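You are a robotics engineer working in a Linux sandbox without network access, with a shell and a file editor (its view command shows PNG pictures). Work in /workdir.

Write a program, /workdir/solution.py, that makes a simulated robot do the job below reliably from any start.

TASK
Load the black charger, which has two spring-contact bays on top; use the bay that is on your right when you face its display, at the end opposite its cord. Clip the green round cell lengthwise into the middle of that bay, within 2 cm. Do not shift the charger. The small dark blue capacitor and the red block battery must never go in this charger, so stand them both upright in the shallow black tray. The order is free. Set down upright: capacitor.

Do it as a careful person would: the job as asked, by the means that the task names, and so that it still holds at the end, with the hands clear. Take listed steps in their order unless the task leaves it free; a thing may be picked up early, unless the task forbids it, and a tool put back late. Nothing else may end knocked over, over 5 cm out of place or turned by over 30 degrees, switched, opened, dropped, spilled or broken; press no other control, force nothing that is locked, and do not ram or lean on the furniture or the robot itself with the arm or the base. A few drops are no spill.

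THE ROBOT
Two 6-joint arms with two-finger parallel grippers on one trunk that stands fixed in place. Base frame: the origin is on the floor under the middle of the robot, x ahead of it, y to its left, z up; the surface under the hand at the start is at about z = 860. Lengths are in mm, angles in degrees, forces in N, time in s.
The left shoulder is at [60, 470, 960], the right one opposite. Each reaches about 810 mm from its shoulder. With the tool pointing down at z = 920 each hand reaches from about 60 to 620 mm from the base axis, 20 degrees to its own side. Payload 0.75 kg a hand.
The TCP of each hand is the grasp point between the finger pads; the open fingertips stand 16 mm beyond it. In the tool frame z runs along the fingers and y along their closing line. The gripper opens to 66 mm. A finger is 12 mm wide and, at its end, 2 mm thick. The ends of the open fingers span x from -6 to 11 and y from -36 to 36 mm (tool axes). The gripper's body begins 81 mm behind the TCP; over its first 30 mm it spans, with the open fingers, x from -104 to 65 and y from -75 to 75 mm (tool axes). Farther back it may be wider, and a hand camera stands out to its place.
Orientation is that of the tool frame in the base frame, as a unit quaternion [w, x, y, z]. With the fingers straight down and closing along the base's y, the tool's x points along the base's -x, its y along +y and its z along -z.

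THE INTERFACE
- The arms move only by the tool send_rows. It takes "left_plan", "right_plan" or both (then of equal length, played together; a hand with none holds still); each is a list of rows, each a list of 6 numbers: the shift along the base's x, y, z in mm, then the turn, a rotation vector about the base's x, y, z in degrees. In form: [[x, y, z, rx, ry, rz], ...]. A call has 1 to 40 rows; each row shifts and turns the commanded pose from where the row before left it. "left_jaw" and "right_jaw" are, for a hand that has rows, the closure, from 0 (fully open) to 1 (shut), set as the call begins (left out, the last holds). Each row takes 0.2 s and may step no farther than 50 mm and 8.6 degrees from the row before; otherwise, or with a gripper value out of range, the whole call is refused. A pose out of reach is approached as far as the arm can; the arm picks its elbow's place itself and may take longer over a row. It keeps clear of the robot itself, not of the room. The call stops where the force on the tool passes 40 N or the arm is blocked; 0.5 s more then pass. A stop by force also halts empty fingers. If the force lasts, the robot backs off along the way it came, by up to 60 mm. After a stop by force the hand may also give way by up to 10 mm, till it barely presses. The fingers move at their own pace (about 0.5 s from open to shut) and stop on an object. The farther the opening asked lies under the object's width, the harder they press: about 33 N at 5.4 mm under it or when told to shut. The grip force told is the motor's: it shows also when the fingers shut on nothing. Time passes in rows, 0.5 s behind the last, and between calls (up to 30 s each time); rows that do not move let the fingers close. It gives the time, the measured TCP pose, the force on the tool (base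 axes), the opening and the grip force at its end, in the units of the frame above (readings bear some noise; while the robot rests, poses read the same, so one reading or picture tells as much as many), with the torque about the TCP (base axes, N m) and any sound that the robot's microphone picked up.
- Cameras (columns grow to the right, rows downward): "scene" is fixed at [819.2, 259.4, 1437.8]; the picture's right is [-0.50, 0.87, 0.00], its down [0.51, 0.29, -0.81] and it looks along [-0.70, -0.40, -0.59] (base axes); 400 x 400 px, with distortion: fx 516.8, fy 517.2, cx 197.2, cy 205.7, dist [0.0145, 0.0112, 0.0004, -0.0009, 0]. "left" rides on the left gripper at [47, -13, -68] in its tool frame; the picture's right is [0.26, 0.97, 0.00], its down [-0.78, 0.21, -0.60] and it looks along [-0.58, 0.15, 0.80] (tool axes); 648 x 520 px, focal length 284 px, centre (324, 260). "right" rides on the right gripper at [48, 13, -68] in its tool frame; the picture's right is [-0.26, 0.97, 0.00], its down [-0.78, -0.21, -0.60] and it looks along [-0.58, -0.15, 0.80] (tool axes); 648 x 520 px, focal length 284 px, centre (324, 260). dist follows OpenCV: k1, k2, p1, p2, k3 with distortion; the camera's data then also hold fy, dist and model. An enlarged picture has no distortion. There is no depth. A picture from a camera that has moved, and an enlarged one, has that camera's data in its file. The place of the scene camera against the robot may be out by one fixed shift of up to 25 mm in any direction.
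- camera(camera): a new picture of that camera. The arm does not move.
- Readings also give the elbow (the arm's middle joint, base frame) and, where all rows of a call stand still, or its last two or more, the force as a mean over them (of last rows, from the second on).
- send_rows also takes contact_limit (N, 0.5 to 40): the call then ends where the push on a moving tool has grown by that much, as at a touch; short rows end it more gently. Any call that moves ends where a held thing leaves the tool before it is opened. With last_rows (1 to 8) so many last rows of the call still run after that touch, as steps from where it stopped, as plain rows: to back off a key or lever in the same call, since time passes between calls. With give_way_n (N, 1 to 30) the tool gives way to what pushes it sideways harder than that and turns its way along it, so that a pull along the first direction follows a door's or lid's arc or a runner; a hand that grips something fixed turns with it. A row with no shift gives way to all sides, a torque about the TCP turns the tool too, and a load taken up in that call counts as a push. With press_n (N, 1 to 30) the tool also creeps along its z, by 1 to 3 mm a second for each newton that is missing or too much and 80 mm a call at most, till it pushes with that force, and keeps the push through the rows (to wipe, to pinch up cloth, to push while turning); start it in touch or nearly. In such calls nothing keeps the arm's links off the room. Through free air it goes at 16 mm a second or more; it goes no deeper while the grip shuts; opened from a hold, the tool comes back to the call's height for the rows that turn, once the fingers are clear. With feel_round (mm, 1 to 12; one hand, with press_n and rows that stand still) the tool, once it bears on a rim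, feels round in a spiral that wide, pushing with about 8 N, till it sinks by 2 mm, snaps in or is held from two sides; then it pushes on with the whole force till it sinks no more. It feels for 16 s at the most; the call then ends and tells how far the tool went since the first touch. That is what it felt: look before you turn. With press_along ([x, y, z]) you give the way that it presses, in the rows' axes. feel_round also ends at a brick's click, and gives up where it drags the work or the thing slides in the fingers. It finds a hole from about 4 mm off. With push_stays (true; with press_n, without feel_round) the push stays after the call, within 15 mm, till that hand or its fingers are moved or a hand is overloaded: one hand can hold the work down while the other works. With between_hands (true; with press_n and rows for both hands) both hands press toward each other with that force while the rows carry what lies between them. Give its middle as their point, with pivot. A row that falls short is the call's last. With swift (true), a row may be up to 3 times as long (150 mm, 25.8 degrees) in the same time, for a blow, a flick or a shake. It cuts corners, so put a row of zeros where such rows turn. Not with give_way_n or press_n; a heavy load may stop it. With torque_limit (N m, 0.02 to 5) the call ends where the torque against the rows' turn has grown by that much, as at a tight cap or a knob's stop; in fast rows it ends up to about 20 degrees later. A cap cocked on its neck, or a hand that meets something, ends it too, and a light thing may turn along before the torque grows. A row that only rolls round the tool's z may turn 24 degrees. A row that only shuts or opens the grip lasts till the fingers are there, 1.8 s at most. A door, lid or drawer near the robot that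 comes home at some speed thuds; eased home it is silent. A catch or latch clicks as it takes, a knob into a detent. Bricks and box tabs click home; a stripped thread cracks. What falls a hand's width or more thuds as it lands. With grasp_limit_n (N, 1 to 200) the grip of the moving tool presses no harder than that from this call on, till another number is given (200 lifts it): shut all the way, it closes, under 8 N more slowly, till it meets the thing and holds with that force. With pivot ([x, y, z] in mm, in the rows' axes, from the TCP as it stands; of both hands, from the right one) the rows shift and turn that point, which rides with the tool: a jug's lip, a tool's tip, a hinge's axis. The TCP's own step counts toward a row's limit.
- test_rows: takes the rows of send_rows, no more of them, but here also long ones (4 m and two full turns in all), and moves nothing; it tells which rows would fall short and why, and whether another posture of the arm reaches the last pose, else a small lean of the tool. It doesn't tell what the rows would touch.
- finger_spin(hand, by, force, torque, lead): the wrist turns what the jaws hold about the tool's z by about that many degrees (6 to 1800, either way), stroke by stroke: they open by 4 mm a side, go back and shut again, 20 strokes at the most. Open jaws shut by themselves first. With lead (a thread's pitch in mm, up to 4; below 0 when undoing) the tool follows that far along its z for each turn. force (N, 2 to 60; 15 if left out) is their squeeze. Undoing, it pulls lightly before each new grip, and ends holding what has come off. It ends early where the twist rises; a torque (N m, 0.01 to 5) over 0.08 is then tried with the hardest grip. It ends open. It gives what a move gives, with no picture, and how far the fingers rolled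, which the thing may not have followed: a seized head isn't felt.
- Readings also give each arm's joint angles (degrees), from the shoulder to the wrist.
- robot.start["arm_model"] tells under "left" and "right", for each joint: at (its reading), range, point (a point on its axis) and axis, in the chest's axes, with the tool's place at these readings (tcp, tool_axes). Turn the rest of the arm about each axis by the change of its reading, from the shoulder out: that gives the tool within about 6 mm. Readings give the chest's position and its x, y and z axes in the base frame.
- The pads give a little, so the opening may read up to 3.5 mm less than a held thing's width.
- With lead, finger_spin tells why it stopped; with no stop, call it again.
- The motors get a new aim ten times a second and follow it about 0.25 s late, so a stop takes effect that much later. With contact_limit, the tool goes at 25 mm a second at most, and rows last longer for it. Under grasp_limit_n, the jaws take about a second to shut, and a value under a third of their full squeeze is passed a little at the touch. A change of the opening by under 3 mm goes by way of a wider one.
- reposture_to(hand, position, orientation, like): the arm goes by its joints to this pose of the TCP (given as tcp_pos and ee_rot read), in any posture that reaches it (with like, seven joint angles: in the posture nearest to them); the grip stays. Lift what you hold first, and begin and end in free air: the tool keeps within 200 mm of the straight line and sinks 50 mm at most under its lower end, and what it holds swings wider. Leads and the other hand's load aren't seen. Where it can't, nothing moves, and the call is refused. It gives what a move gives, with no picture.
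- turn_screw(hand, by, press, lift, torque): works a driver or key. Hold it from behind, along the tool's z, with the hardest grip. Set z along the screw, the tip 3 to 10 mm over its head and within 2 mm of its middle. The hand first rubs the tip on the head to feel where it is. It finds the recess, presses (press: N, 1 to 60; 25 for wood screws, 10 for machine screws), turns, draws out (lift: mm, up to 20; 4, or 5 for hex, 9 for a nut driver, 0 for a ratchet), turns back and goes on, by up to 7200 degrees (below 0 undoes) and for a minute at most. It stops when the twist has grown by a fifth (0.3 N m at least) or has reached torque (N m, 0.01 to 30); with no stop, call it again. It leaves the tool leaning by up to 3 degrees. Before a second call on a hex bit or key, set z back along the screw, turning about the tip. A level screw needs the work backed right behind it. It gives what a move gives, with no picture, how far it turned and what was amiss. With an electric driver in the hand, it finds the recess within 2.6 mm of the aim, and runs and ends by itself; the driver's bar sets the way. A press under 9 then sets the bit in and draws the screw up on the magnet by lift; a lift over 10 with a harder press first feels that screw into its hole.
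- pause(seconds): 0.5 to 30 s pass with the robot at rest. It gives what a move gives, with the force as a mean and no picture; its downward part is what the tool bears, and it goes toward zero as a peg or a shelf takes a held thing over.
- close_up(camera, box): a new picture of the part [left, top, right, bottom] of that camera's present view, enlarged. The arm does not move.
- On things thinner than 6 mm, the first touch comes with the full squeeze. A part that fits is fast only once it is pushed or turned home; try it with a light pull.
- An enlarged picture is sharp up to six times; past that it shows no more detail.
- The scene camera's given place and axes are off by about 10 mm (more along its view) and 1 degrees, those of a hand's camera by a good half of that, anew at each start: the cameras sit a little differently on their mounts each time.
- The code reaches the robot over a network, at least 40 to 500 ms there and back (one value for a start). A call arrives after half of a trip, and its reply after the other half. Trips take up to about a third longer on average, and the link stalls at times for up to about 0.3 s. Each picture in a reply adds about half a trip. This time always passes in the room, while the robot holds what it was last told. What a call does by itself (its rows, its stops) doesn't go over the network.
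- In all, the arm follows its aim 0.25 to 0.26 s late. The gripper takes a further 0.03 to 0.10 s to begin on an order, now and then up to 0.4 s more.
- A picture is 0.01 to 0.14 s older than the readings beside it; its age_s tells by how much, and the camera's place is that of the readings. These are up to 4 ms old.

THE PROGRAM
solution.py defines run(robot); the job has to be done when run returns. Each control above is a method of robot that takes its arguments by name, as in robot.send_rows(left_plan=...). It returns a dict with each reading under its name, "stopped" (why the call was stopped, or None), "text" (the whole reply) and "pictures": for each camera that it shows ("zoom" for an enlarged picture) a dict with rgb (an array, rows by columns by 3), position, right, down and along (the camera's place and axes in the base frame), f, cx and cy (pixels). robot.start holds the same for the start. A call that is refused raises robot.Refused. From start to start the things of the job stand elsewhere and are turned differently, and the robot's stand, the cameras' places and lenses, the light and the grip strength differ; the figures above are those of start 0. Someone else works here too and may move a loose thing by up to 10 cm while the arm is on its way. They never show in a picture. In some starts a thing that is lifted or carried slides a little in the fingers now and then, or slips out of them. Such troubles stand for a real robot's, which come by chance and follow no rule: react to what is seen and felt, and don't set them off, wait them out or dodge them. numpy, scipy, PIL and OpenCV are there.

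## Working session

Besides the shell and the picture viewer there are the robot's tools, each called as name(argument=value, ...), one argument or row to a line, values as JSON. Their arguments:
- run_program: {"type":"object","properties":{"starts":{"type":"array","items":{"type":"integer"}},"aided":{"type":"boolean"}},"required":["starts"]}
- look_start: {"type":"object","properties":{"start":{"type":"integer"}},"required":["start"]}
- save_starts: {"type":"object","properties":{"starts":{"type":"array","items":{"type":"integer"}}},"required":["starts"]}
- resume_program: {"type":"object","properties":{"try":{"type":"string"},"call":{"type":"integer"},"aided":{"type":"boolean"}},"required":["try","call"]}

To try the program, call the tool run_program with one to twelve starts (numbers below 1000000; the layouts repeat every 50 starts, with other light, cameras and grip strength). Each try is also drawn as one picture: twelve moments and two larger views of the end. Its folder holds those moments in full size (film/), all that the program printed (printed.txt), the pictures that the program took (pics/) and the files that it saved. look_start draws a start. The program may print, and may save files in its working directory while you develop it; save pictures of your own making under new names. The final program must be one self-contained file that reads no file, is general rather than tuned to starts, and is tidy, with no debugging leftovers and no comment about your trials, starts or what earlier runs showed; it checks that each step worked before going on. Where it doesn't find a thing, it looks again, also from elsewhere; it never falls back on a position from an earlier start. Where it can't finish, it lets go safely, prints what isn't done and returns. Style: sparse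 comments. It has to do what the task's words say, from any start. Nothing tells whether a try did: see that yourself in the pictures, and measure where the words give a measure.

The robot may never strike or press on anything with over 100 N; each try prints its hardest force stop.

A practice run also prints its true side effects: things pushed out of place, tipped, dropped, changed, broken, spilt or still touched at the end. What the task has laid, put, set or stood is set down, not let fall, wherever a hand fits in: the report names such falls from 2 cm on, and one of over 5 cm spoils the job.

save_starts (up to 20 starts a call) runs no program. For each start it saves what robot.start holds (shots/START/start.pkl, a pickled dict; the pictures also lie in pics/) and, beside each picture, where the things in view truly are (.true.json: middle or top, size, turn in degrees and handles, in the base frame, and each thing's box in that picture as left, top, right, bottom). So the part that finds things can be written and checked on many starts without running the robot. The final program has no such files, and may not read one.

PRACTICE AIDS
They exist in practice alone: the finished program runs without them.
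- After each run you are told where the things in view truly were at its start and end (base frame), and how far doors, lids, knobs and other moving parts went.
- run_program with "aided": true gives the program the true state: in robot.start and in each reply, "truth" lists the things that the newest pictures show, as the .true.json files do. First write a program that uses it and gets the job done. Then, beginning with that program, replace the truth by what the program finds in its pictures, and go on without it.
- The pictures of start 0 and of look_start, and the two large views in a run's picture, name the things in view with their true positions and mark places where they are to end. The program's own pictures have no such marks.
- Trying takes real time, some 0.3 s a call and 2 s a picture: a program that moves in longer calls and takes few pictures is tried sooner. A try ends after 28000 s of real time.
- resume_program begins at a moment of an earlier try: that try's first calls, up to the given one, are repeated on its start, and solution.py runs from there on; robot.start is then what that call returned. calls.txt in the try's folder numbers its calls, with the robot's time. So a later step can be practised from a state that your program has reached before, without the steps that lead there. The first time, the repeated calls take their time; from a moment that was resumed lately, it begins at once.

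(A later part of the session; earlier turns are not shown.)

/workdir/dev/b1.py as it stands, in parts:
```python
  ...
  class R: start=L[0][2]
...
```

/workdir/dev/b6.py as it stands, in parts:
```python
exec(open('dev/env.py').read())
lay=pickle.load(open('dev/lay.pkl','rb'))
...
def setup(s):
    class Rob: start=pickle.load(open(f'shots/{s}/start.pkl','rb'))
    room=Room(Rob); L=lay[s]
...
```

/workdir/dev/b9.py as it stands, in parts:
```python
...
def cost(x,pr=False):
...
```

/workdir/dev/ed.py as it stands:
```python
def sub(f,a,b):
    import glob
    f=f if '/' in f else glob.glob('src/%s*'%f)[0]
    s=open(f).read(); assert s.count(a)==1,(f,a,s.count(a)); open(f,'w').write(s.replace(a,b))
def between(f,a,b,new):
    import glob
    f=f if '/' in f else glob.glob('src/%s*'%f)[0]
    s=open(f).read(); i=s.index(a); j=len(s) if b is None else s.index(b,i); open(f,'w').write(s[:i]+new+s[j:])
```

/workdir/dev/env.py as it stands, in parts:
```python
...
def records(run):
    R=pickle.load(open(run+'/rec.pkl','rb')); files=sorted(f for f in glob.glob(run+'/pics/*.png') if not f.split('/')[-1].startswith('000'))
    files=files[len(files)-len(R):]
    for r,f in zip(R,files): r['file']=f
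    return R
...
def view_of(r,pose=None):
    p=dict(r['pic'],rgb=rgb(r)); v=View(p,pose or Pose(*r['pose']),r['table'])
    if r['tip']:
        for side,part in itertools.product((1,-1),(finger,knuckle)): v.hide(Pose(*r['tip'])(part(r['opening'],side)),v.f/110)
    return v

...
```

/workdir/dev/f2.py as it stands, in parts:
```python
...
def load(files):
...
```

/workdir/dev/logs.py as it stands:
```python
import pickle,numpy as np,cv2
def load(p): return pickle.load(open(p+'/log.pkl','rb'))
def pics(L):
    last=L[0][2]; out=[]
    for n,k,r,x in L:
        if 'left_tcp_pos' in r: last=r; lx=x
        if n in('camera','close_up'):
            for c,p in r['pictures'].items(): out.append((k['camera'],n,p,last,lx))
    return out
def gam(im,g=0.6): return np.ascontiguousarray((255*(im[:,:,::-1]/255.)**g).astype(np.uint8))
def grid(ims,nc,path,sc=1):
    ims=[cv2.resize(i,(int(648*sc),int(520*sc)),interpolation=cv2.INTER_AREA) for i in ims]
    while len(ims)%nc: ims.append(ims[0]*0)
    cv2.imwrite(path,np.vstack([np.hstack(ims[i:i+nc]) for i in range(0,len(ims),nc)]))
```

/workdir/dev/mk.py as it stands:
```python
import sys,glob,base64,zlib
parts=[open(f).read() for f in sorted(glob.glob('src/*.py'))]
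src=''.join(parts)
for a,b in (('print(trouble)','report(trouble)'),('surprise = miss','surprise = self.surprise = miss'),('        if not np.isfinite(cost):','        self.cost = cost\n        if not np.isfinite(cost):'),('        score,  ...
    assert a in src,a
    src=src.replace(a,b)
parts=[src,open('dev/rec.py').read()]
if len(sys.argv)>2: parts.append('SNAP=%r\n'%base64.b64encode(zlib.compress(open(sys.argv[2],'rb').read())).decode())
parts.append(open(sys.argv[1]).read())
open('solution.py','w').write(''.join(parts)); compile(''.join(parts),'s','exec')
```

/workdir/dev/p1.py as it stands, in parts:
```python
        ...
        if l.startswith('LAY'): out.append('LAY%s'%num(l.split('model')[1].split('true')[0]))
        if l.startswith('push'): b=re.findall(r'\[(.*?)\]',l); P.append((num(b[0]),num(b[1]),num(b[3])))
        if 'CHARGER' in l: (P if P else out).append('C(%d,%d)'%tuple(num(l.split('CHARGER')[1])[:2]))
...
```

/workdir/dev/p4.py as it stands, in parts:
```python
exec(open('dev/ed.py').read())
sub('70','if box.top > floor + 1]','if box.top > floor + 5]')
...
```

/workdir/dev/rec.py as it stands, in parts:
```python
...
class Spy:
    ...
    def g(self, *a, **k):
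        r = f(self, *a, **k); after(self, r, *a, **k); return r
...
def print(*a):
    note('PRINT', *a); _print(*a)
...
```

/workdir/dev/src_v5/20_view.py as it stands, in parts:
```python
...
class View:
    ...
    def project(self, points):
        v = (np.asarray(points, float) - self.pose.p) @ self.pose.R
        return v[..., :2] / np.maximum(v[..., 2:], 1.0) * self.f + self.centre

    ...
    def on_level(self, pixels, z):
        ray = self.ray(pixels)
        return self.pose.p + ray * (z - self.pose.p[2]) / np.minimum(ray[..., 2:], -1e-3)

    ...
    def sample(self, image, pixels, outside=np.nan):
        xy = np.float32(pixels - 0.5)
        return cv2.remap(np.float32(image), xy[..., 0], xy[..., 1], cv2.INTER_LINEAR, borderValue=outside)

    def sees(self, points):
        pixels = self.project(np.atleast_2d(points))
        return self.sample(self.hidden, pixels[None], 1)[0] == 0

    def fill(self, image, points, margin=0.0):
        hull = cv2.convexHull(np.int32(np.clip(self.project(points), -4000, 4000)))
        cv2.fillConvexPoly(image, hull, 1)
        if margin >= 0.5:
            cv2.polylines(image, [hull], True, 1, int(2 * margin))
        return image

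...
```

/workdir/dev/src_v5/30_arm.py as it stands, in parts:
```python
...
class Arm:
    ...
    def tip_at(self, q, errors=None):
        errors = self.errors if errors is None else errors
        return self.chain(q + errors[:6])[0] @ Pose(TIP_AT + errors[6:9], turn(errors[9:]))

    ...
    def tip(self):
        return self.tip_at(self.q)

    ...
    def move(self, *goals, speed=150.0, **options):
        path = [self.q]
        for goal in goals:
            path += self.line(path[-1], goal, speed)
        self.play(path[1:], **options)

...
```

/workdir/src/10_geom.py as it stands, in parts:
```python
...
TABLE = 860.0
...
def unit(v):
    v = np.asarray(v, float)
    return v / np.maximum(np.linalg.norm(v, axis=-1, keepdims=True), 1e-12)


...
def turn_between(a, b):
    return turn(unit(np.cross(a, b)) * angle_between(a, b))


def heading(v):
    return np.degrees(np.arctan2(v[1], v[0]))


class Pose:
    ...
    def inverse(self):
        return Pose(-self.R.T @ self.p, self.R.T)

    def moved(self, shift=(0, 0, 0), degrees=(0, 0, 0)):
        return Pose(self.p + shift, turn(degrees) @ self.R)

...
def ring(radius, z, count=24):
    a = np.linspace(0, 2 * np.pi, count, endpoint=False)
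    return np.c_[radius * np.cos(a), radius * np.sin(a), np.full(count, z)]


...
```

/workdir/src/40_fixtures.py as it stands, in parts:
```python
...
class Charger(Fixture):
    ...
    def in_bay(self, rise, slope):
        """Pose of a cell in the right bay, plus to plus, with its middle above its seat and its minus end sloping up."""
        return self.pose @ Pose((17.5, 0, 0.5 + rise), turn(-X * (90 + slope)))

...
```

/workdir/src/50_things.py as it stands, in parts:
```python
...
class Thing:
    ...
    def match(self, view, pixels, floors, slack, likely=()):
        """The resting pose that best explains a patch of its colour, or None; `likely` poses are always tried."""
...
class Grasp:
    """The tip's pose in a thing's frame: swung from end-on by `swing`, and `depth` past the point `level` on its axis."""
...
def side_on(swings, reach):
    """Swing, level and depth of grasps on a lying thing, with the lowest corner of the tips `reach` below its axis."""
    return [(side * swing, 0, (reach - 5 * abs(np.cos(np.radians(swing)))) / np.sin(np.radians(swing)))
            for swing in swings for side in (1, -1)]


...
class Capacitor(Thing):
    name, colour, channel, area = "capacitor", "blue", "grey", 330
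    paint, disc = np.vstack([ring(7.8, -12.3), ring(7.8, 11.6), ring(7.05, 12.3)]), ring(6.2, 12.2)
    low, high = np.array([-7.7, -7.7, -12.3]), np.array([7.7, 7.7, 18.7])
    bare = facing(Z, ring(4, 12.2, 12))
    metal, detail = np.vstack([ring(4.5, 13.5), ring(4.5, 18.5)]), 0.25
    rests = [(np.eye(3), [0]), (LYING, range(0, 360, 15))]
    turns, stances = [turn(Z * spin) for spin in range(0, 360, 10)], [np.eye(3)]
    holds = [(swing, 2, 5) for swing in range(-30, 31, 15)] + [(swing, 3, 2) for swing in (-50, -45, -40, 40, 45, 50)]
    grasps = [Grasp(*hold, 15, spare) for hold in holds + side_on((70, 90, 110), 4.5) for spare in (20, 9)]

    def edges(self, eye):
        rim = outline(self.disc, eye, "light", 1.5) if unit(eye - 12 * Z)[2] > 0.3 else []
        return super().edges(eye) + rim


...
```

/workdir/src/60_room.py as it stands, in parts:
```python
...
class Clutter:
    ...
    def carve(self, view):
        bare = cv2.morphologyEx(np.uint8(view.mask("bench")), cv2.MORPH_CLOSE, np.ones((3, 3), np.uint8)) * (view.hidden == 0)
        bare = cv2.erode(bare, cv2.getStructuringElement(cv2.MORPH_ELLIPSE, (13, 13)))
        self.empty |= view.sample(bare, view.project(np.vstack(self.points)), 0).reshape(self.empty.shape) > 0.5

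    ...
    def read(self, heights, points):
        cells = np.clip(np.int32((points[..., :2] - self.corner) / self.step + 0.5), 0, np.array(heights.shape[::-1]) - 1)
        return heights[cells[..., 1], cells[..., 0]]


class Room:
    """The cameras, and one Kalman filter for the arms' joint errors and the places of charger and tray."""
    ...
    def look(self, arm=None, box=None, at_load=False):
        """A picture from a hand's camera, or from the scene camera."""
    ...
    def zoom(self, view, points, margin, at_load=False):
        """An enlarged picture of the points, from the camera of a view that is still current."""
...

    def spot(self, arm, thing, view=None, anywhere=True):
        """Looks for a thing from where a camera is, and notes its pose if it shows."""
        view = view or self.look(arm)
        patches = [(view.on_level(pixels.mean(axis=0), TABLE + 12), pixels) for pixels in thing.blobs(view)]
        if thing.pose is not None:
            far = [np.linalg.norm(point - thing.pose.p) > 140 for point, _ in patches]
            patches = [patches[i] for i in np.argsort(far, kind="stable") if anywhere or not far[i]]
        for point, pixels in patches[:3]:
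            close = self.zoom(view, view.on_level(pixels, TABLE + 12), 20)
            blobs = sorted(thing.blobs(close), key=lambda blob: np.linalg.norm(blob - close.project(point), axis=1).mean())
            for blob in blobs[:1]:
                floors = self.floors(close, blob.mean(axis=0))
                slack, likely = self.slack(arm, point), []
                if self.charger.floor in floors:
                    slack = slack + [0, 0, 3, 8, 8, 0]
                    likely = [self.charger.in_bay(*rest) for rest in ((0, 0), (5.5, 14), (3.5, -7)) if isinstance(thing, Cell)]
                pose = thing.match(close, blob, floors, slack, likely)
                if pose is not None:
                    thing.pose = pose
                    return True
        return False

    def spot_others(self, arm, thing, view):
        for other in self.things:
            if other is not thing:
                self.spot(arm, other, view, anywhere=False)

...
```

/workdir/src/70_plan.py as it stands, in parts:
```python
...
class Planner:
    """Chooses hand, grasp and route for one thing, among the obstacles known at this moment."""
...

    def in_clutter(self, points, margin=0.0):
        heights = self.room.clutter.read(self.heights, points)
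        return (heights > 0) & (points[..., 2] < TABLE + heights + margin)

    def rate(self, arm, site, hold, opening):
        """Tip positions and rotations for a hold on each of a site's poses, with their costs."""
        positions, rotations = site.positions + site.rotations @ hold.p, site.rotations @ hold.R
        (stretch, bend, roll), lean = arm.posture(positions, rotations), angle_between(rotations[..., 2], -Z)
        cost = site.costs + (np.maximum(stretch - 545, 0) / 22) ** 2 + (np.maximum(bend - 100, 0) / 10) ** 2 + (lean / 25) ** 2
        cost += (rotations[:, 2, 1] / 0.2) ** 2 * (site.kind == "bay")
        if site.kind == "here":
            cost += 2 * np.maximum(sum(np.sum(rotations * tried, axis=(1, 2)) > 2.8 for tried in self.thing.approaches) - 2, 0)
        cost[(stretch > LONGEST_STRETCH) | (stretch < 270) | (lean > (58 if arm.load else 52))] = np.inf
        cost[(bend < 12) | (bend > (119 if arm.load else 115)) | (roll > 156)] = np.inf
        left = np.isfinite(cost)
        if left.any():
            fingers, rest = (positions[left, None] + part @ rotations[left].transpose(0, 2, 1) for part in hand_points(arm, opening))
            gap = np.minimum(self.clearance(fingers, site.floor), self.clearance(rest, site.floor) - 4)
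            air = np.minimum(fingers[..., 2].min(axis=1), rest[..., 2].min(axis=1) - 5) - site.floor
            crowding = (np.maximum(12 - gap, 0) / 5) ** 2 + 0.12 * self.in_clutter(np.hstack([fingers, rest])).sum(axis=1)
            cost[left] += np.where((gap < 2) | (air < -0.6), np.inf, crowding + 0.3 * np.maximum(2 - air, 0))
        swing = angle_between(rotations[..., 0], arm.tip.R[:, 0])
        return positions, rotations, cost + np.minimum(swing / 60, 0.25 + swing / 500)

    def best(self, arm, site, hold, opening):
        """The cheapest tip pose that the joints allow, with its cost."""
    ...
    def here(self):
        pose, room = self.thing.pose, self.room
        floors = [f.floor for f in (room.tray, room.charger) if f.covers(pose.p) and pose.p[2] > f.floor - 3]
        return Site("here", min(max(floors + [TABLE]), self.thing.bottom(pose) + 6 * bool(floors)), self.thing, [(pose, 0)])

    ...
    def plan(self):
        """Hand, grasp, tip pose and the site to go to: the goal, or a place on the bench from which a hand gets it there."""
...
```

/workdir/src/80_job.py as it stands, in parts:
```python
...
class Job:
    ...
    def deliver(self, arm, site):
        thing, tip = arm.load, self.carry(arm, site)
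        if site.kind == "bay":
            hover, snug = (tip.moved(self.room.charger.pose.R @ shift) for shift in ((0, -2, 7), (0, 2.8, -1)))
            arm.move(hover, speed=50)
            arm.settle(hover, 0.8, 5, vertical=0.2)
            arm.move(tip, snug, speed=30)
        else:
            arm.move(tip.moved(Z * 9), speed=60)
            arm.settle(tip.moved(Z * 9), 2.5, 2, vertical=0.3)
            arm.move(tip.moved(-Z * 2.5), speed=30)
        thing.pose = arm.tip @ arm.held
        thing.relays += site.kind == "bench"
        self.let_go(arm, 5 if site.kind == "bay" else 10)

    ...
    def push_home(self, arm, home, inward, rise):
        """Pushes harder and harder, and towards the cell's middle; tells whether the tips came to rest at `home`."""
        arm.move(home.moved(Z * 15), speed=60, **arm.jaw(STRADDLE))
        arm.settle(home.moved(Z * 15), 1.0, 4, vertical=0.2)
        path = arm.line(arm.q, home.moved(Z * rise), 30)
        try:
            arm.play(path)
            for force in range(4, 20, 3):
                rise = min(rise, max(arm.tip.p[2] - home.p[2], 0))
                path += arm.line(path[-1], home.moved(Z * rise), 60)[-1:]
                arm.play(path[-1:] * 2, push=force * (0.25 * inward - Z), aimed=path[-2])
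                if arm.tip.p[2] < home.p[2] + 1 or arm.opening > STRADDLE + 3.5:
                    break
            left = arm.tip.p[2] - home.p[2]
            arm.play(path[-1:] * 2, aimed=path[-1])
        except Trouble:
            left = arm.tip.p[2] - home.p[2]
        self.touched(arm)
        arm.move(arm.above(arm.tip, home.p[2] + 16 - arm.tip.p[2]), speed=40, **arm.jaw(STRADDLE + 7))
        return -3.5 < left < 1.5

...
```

View /workdir/pics/show1.png

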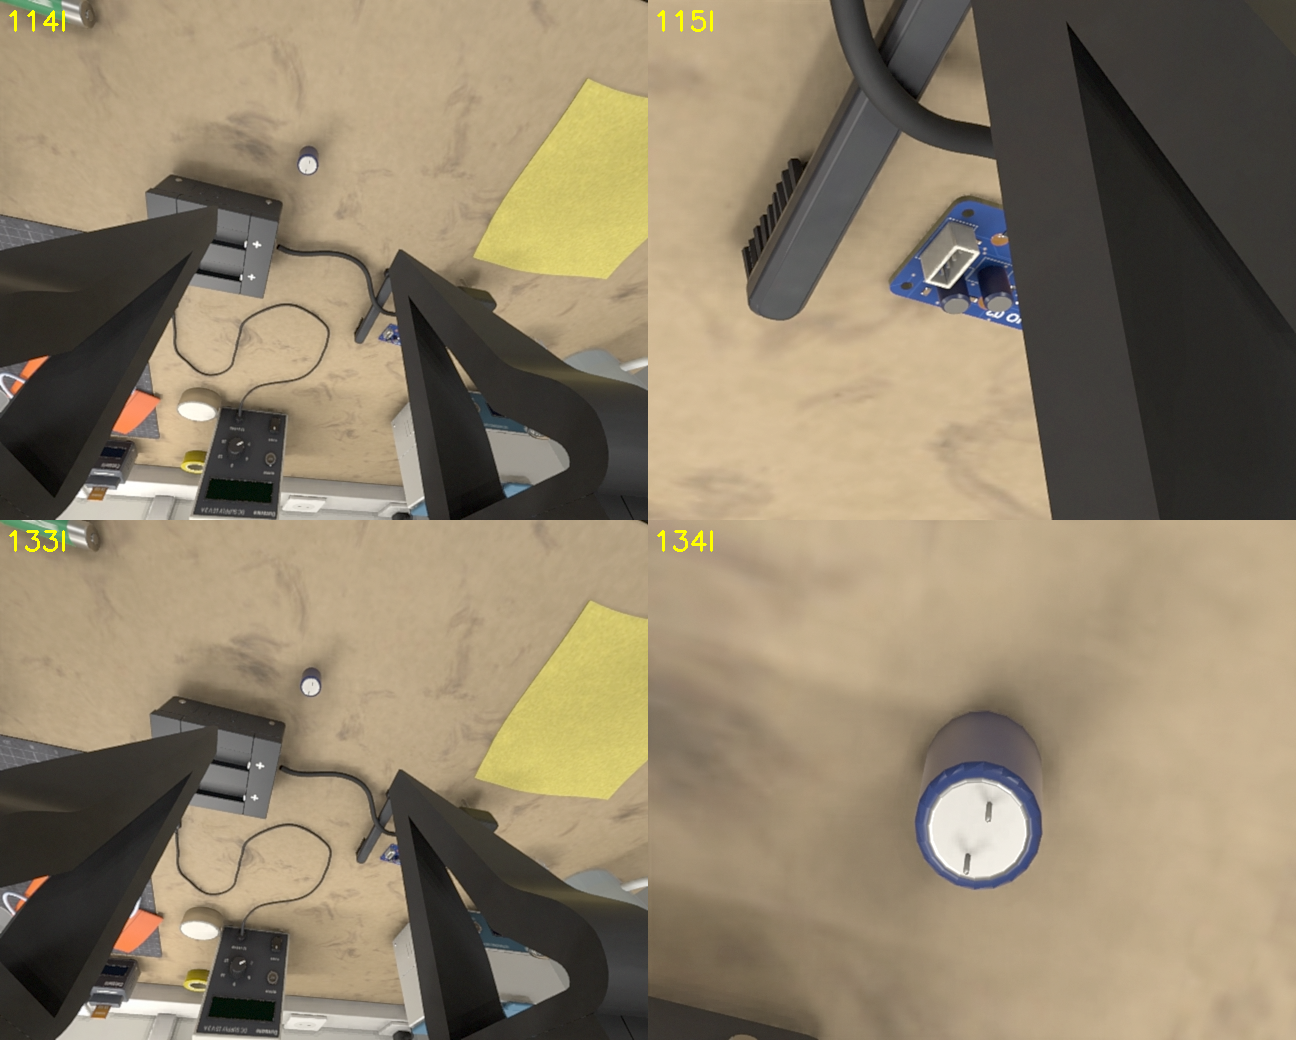

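View /workdir/pics/show.png

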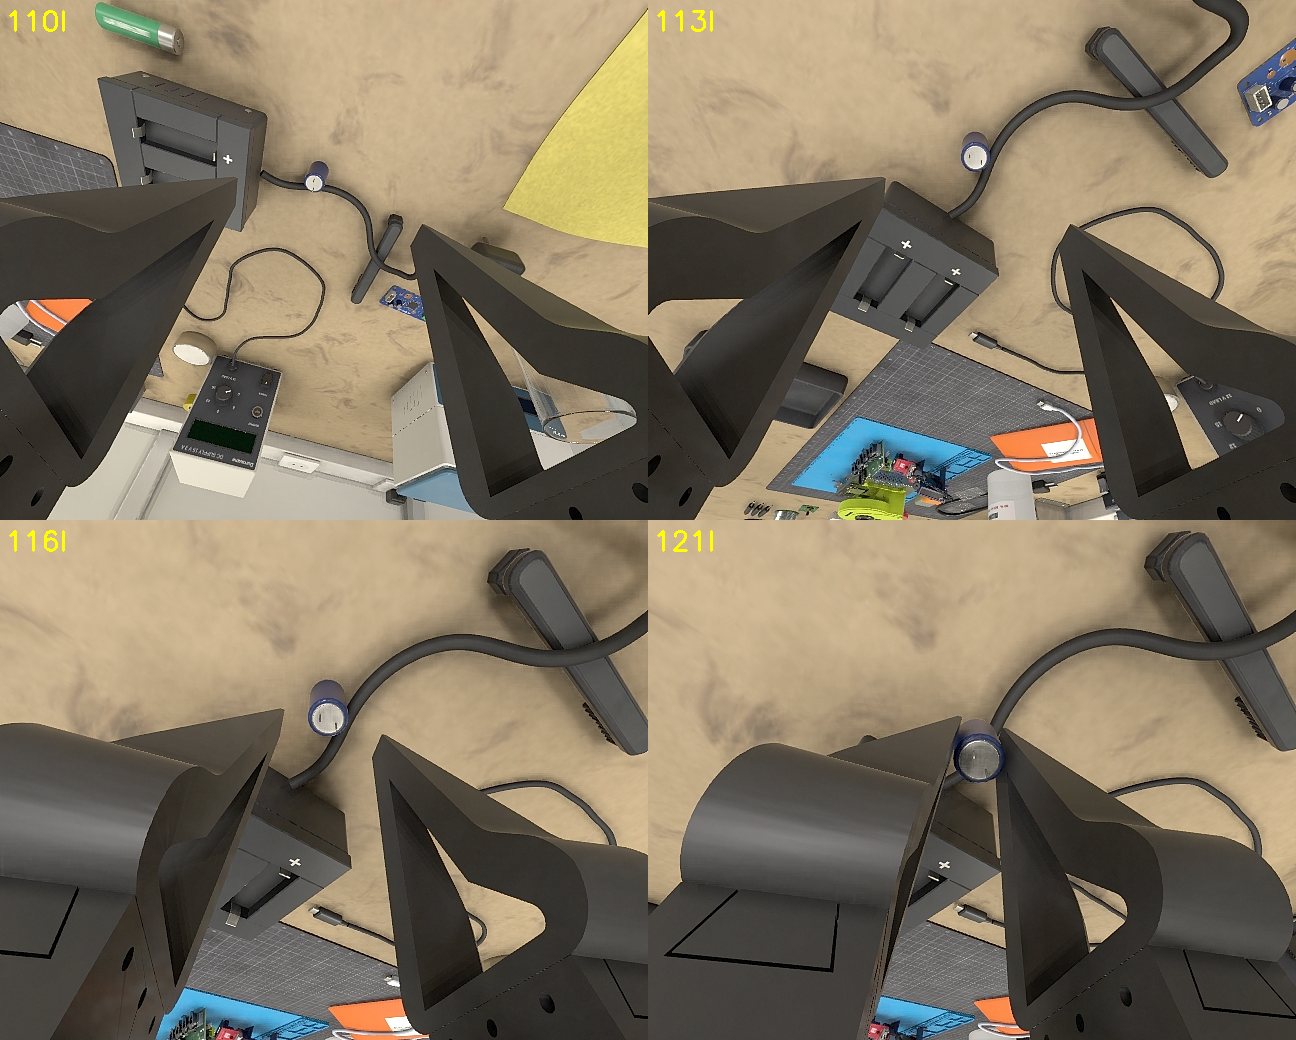

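```bash
cd /workdir; python3 - <<'E'
exec(open('dev/ed.py').read())
between('60','    def spot(self, arm, thing, view=None, anywhere=True):','    def spot_others','''    def patches(self, thing, view, anywhere):
        """Where a thing may be in a view, as sets of points; those near its last known place come first."""
        patches = [view.on_level(pixels, TABLE + 12) for pixels in thing.blobs(view)]
        if thing.pose is None:
            return patches
        gaps = [np.linalg.norm(patch.mean(axis=0) - thing.pose.p) for patch in patches]
        last = [thing.pose(thing.body)] if min(gaps, default=99) > 30 and view.sees(thing.pose.p)[0] else []
        near = [patch for patch, gap in zip(patches, gaps) if gap < 140]
        return last + near + [patch for patch, gap in zip(patches, gaps) if gap >= 140 and anywhere]

    def spot(self, arm, thing, view=None, anywhere=True):
        """Looks for a thing from where a camera is, and notes its pose; at a new place it has to show whole."""
        view = view or self.look(arm)
        for patch in self.patches(thing, view, anywhere)[:4]:
            close, point = self.zoom(view, patch, 20), patch.mean(axis=0)
            blobs = sorted(thing.blobs(close), key=lambda blob: np.linalg.norm(blob - close.project(point), axis=1).mean())
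            for blob in blobs[:1]:
                floors = self.floors(close, blob.mean(axis=0))
                slack, likely = self.slack(arm, point), []
                if self.charger.floor in floors:
                    slack = slack + [0, 0, 3, 8, 8, 0]
                    likely = [self.charger.in_bay(*rest) for rest in ((0, 0), (5.5, 14), (3.5, -7)) if isinstance(thing, Cell)]
                pose = thing.match(close, blob, floors, slack, likely)
                if pose and (close.shows_whole(blob) or thing.pose and np.linalg.norm(pose.p - thing.pose.p) < 30):
                    thing.pose = pose
                    return True
        return False

''')
sub('20','''    def fill(self, image''','''    def shows_whole(self, pixels):
        """Whether a patch stays clear of the hand and of the picture's border."""
        around = cv2.convexHull(pixels) + np.float32(ring(10, 0, 8)[:, :2])
        return not self.sample(self.hidden, around, 1).any()

    def fill(self, image''')
between('70','    def in_clutter','    def rate(','''    def in_clutter(self, points, margin=0.0):
        """How deep each point lies under what may stand at its place."""
        heights = self.room.clutter.read(self.heights, points)
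        return np.maximum(TABLE + heights + margin - points[..., 2], 0) * (heights > 0)

''')
sub('70','''            crowding = (np.maximum(12 - gap, 0) / 5) ** 2 + 0.12 * self.in_clutter(np.hstack([fingers, rest])).sum(axis=1)
''','''            crowding = (np.maximum(12 - gap, 0) / 5) ** 2 + 0.12 * (self.in_clutter(np.hstack([fingers, rest])) > 0).sum(axis=1)
            if site.kind == "here":
                crowding += np.minimum(self.in_clutter(fingers, 2).max(axis=1), 15) / 3
''')
sub('50','''for hold in holds + side_on((70, 90, 110), 4.5) for spare in (20, 9)]
''','''for hold in holds + side_on((70, 90, 110), 4.5) for spare in (20, 9)]
    grasps += [Grasp(swing, 6, 3, 15, 14, cost=1) for swing in range(-30, 31, 15)]
''')
sub('80','if arm.tip.p[2] < home.p[2] + 1 or','if arm.tip.p[2] < home.p[2] + 1.5 or')
sub('80','''            arm.move(tip, snug, speed=30)
''','''            arm.move(tip.moved(Z * 2), speed=30)
            arm.move(snug, speed=30)
''')
E
cat > dev/b8.py <<'E'
# replays the clutter map of a run up to call n and plans for a thing
exec(open('dev/env.py').read())
run,n,k=sys.argv[1],int(sys.argv[2]),'bce'.index(sys.argv[3])
s=int(run.split('start')[1])%50
class Rob: start=pickle.load(open(f'shots/{s}/start.pkl','rb'))
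room=Room(Rob); R=[r for r in records('runs/'+run) if r['n']<=n]
room.state[:]=R[-1]['state']; room.charger.known=room.tray.known=True
for r in R[4:]:
    if r['tip'] and not r['zoom']:
        arm=room.arms[r['cam']=='right']; arm.mount=Pose(*r['tip']).inverse()@Pose(*r['pose']); arm.q=r['q']
        if r['opening']>30: room.clutter.carve(view_of(r,arm.tip_at(r['q'])@arm.mount))
import re
for l in open('runs/%s/notes.txt'%run):
    w=l.split()
    if w and w[0]=='spot' and int(w[1])<=n and w[4]=='True':
        p,z=[np.array(b.split(),float) for b in re.findall(r'\[(.*?)\]',l)[:2]]
        [t for t in room.things if t.name==w[3]][0].pose=Pose(p,turn_between(Z,unit(z+1e-3)))
T=room.things[k]; P=Planner(room,T); arm,g,tip,site=P.plan()
print(arm.name,g.opening,g.cost,tip.p,heading(-tip.R[:,0]),np.degrees(np.arcsin(tip.R[2,:2])),site.kind,P.best(arm,P.here(),g.pose,g.opening)[1])
c=np.int32((T.pose.p[:2]-room.clutter.corner)/4+.5); print(np.int32(P.heights[c[1]-8:c[1]+9,c[0]-8:c[0]+9]))
E
python3 dev/b8.py 030_start5022 111 c; for a in "030_start2009" "030_start8026" "030_start12030" "030_start7024" "030_start11029"; do n=$(grep -m1 "PLAN.*capacitor" runs/$a/notes.txt | cut -d' ' -f2); grep -m1 "PLAN.*capacitor" runs/$a/notes.txt; python3 dev/b8.py $a $n c | head -1; done
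```

```text
left 35 0.0 [426.2  90.6 869.1] -69.99997809829749 [-0.03 -0.07] bench 0.700140492120875
[[ 0  0  0  0  0  0  0  0  0  0 28 20 20 13  7  0  0]
 [ 0  0  0  0  0  0  0  0  0 28 28 20 13 13  7  0  0]
 [ 0  0  0  0  0  0  0 36 28 28 28 20 13 13  0  0  0]
 [ 0  0  0  0  0  0  0 36 28 28 20 20 13 13  0  0  0]
 [ 0  0  0  0  0  0  0  0  0  0  0 20 13  7  0  0  0]
 [ 0  0  0  0  0  0  0  0  0  0  0  0 13  0  0  0  0]
 [ 0  0  0  0  0  0  0  0  0  0  0  0 20  0  0  0  0]
 [ 0  0  0  0  0  0  0  0  0  0  0  0 13  0  0  0  0]
 [ 0  0  0  0  0  0  0  0  0  0  0  0  7  0  0  0  0]
 [ 0  0  0  0  0  0  0  0  0  0  0  0  7  0  0  0  0]
 [ 0  0  0  0  0  0  0  0  0  0  0  0  7  0  0  0  0]
 [ 0  0  0  0  0  0  0  0  0  0  0 13  0  0  0  0  0]
 [ 0  0  0  0  0  0  0  0 28 28 20 13  7  0  0  0  0]
 [ 0  0  0  0  0  0  0  0  0 28 20 13  7  0  0  0  0]
 [ 0  0  0  0  0  0  0  0  0 20 28 20  7  0  0  0  0]
 [ 0  0  0  0  0  0  0  0  0 20 28 20 13  0  0  0  0]
 [ 0  0  0  0  0  0  0  0  0  0 28 20 13  7  0  0  0]]
PLAN 113 capacitor left open 35 [464.2 125.6 868.6] y-30 p-15 r0 bench cost 7.5
left 29 1.0 [463.78 125.81 874.5 ] -29.979065606800983 [-14.98  -0.08] bench 0.6712484872641552
PLAN 136 capacitor left open 35 [444.  176.2 869.1] y38 p0 r0 bench cost 6.1
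left 35 0.0 [444.  176.2 869.1] -140.00000496471694 [-0.08  0.01] bench 0.5301616913615668
PLAN 93 capacitor left open 35 [429.3 188.7 869.4] y-68 p-14 r0 bench cost 8.7
left 35 0.0 [429.24 188.68 869.47] -69.9803173108759 [-15.03  -0.07] bench 0.7531759834146624
PLAN 120 capacitor left open 35 [419.9 212.3 869.3] y-76 p0 r0 bench cost 5.7
left 35 0.0 [419.9 212.3 869.3] -69.99997809829749 [-0.03 -0.07] bench 2.6591500959730245
PLAN 114 capacitor left open 35 [454.3  93.  869. ] y-31 p-15 r0 bench cost 8.4
left 35 0.0 [454.19  92.77 868.97] -39.97839841330973 [-14.99  -0.08] bench 0.690361533517478
```

```bash
cd /workdir; python3 - <<'E'
exec(open('dev/ed.py').read())
sub('70','np.minimum(self.in_clutter(fingers, 2).max(axis=1), 15) / 3','np.minimum(self.in_clutter(fingers, 6).max(axis=1), 18) / 3')
sub('50','Grasp(swing, 6, 3, 15, 14, cost=1)','Grasp(swing, 6, 3, 15, 14, cost=0.7)')
E
for a in 030_start5022 030_start2009 030_start8026 030_start12030 030_start7024 030_start11029 029_start33 029_start34; do for k in capacitor battery; do l=$(grep -m1 "PLAN.*$k" runs/$a/notes.txt); n=$(echo $l | cut -d' ' -f2); echo $a $l; python3 dev/b8.py $a $n ${k:0:1} | head -1; done; done
```

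```text
030_start5022 PLAN 111 capacitor left open 35 [426.2 90.6 869.1] y-69 p0 r0 bench cost 5.6
left 29 0.7 [426.2  90.6 875.1] -59.99998570468054 [-0.02 -0.08] bench 0.37141125430774147
030_start5022 PLAN 46 battery left open 37.5 [399.6 179. 882.3] y-94 p0 r0 bench cost 5.8
left 46 0.0 [399.6 179.  882.3] -89.99997140934875 [-0.06 -0.06] bench 0.9322892754775989
030_start2009 PLAN 113 capacitor left open 35 [464.2 125.6 868.6] y-30 p-15 r0 bench cost 7.5
left 29 0.7 [463.78 125.81 874.5 ] -29.979065606800983 [-14.98  -0.08] bench 0.6712484872641552
030_start2009 PLAN 54 battery left open 37.5 [426.5 213.4 882.9] y-88 p-14 r0 bench cost 8.2
left 46 0.0 [426.5  216.55 883.  ] 89.98469567452203 [-14.94   0.06] bench 1.3596992945038342
030_start8026 PLAN 136 capacitor left open 35 [444. 176.2 869.1] y38 p0 r0 bench cost 6.1
left 35 0.0 [444.  176.2 869.1] -140.00000496471694 [-0.08  0.01] bench 1.8317881195344097
030_start8026 PLAN 52 battery left open 37.5 [333.4 199.7 882.7] y25 p0 r0 bench cost 6.1
left 37.5 0.0 [333.4 199.7 882.7] -2.8590651272763108e-05 [ 0.06 -0.06] bench 0.0075700200944255076
030_start12030 PLAN 93 capacitor left open 35 [429.3 188.7 869.4] y-68 p-14 r0 bench cost 8.7
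left 29 0.7 [428.8 189.9 875.3] -79.99997313358058 [-0.05 -0.07] bench 0.4096282712192974
030_start12030 PLAN 55 battery left open 37.5 [362. 290.1 883.2] y-93 p-39 r0 tray cost 6.1
left 46 0.0 [362.1  294.03 883.2 ] 89.95203999021302 [-39.94   0.06] tray 2.9834304218591328
030_start7024 PLAN 120 capacitor left open 35 [419.9 212.3 869.3] y-76 p0 r0 bench cost 5.7
left 35 0.0 [419.9 212.3 869.3] -69.99997809829749 [-0.03 -0.07] bench 3.9924834293063576
030_start7024 PLAN 59 battery left open 46 [297.9 305.4 884.6] y68 p0 r0 bench cost 5.4
left 46 0.0 [297.9  307.33 886.3 ] 89.95203999021302 [-39.94   0.06] tray 2.982483588884914
030_start11029 PLAN 114 capacitor left open 35 [454.3 93. 869. ] y-31 p-15 r0 bench cost 8.4
left 35 0.0 [454.19  92.77 868.97] -39.97839841330973 [-14.99  -0.08] bench 0.690361533517478
030_start11029 PLAN 51 battery left open 37.5 [412.7 224.3 882.3] y-1 p-15 r0 bench cost 7.8
left 37.5 0.0 [412.65 224.4  882.2 ] 0.015304325477970985 [-14.94  -0.06] bench 0.6153196517737827
029_start33 PLAN 113 capacitor right open 35 [422.4 47.7 869.7] y23 p-30 r0 tray cost 5.1
right 29 0.7 [421.4   47.45 875.5 ] 30.012072119179567 [-29.92  -0.02] tray 2.741666474583283
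029_start33 PLAN 56 battery left open 37.5 [432.7 226.2 881.3] y94 p-15 r0 bench cost 7.9
left 46 0.0 [432.8 224.6 881.1] 90.00002859065127 [0.06 0.06] bench 0.4287535470459041
029_start34 PLAN 83 capacitor left open 35 [411.6 142.7 869.4] y-37 p-15 r0 bench cost 11.0
left 35 0.0 [411.49 142.67 869.37] -39.97839841330973 [-14.99  -0.08] bench 0.6941474311834576
029_start34 PLAN 52 battery left open 37.5 [411.2 259.8 883.9] y47 p-44 r0 tray cost 8.0
left 35 1.5 [409.8  256.18 883.88] -89.94267564899138 [-45.06  -0.06] tray 3.679689871463292
```

```bash
cd /workdir; python3 - <<'E'
exec(open('dev/ed.py').read())
between('70','    def in_clutter','    def rate(','''    def in_clutter(self, points, margin=0.0):
        heights = self.room.clutter.read(self.heights, points)
        return (heights > 0) & (points[..., 2] < TABLE + heights + margin)

''')
between('70','            crowding = (np.maximum(12 - gap','            cost[left] += np.where','''            crowding = (np.maximum(12 - gap, 0) / 5) ** 2 + 0.12 * self.in_clutter(np.hstack([fingers, rest])).sum(axis=1)
            crowding += 2.5 * np.any(self.in_clutter(fingers, 6) & (fingers[..., 2] < TABLE + 12), axis=1) * (site.kind == "here")
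''')
E
for a in 030_start5022 030_start2009 030_start8026 030_start12030 030_start7024 030_start11029 029_start33 029_start34; do for k in capacitor cell; do l=$(grep -m1 "PLAN.*$k" runs/$a/notes.txt); n=$(echo $l | cut -d' ' -f2); echo $a $l; python3 dev/b8.py $a $n $([ $k = cell ] && echo e || echo c) | head -1; done; done
```

```text
030_start5022 PLAN 111 capacitor left open 35 [426.2 90.6 869.1] y-69 p0 r0 bench cost 5.6
left 29 0.7 [426.2  90.6 875.1] 60.0000142953318 [0.08 0.02] bench 0.36938637717185446
030_start5022 PLAN 188 cell left open 22 [372.7 -42.9 863.3] y-94 p-9 r20 bay cost 8.0
left 22 2.3 [372.73 -42.87 863.3 ] -93.49839871438223 [-9.34 19.94] bay 3.3843138456159303
030_start2009 PLAN 113 capacitor left open 35 [464.2 125.6 868.6] y-30 p-15 r0 bench cost 7.5
left 29 0.7 [463.78 125.81 874.5 ] -29.979065606800983 [-14.98  -0.08] bench 0.6712484872641552
030_start2009 PLAN 186 cell left open 30 [ 395.5 -118.2 864.4] y-98 p-28 r15 bay cost 8.3
left 30 0.8 [ 395.43 -118.19  864.42] -98.52014546485943 [-28.83  14.94] bay 3.703833585771749
030_start8026 PLAN 136 capacitor left open 35 [444. 176.2 869.1] y38 p0 r0 bench cost 6.1
left 29 0.7 [444.  176.2 875.1] 29.999985704668184 [ 0.08 -0.02] bench 0.30985991356613596
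030_start8026 PLAN 209 cell left open 30 [341.2 48.4 861.7] y-90 p0 r5 bay cost 2.7
left 30 0.8 [341.16  48.4  861.71] -90.05723852193071 [0.06 4.94] bay 0.6872862250869689
030_start12030 PLAN 93 capacitor left open 35 [429.3 188.7 869.4] y-68 p-14 r0 bench cost 8.7
left 29 0.7 [428.8 189.9 875.3] 60.0000142953318 [0.08 0.02] bench 0.37040237189057595
030_start12030 PLAN 154 cell left open 30 [283.5 4.7 861.9] y-88 p10 r0 bay cost 2.6
left 30 0.0 [283.5    4.64 861.87] -90.0673329990848 [10.06 -0.06] bay 4.935793612328919
030_start7024 PLAN 120 capacitor left open 35 [419.9 212.3 869.3] y-76 p0 r0 bench cost 5.7
left 29 0.7 [419.9 212.3 875.3] -49.99999503528795 [-0.01 -0.08] bench 0.4698337624356901
030_start7024 PLAN 202 cell left open 30 [312.3 75.6 861.7] y-89 p10 r4 bay cost 1.8
left 30 0.0 [312.21  75.54 861.78] -89.18669069860509 [10.02  4.94] bay 1.342911604755996
030_start11029 PLAN 114 capacitor left open 35 [454.3 93. 869. ] y-31 p-15 r0 bench cost 8.4
left 35 0.0 [454.19  92.77 868.97] -39.97839841330973 [-14.99  -0.08] bench 0.690361533517478
030_start11029 PLAN 189 cell left open 22 [420.3 -26.6 863.7] y-96 p-18 r20 bay cost 8.5
left 22 2.3 [420.34 -26.57 863.69] -97.13153592507945 [-18.7   19.94] bay 2.554456668488204
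029_start33 PLAN 113 capacitor right open 35 [422.4 47.7 869.7] y23 p-30 r0 tray cost 5.1
right 35 0.0 [422.45  47.55 869.77] 20.019714615114864 [-29.93  -0.03] tray 2.318170581505048
029_start33 PLAN 166 cell right open 30 [495.4 -94.9 862.1] y89 p0 r-10 bench cost 13.0
right 30 0.0 [495.58 -94.9  860.57] 89.94276147806929 [-0.06 -9.94] bench 6.703831414668824
029_start34 PLAN 83 capacitor left open 35 [411.6 142.7 869.4] y-37 p-15 r0 bench cost 11.0
left 35 0.0 [411.49 142.67 869.37] -39.97839841330973 [-14.99  -0.08] bench 0.6941474311834576
029_start34 PLAN 143 cell left open 22 [417.9 88.7 861.3] y-88 p0 r20 bay cost 5.7
left 22 5.5 [417.14  88.7  863.16] -90.05723852193071 [ 0.06 19.94] bay 1.2524959379851437
```

```bash
cd /workdir; python3 - <<'E'
exec(open('dev/ed.py').read())
sub('70','crowding += 2.5 * np.any','crowding += 1.4 * np.any')
E
python3 dev/b8.py 029_start34 143 e | head -1; python3 dev/b8.py 030_start5022 111 c | head -1; cat dev/b7.py; python3 dev/mk.py dev/none.py
```

```text
left 22 2.3 [417.82  88.7  861.28] -90.05723852193071 [ 0.06 19.94] bay 3.71732967819451
left 29 0.7 [426.2  90.6 875.1] 60.0000142953318 [0.08 0.02] bench 0.36938637717185446
exec(open('dev/env.py').read())
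run=sorted(glob.glob('runs/%s*'%sys.argv[1]))[0]; R={r['n']:r for r in records(run)}
T={'c':Capacitor,'b':Battery,'e':Cell}[sys.argv[2]]()
ims=[]
_fe=fit_edges
def fit_edges(view,guess,*a,**k):
    f=_fe(view,guess,*a,**k); print('   guess',guess.p,guess.R[:,2],'fit',f.pose.p,f.pose.R[:,2],'%.2f'%f.share,f.count,'shine %.2f'%T.shine(view,f.pose)); return f
room=Room.__new__(Room); room.charger,room.tray=Charger(),Tray(); room.charger.known=room.tray.known=True
for n in map(int,sys.argv[3:]):
    v=view_of(R[n]); im=gam(rgb(R[n]),0.7); m=v.mask(T.colour); im[m]=im[m]//2+np.uint8([0,100,0])
    room.charger.place,room.tray.place=R[n]['state'][24:27],R[n]['state'][27:30]
    for b in T.blobs(v)[:1]:
        floors=room.floors(v,b.mean(axis=0)); askew=np.array([0,0,3,8,8,0])*(room.charger.floor in floors)
        p=T.match(v,b,floors,np.array([1,1,1,.3,.3,.3])+askew,[room.charger.in_bay(*r) for r in ((0,0),(5.5,14),(3.5,-7))]*(room.charger.floor in floors)); print(n,None if p is None else (p.p,p.R[:,2]))
        if p is not None: hull(im,v,p(T.paint))
    label(im,str(n)); ims.append(im)
grid(ims,3,'pics/show.png',0.7)
```

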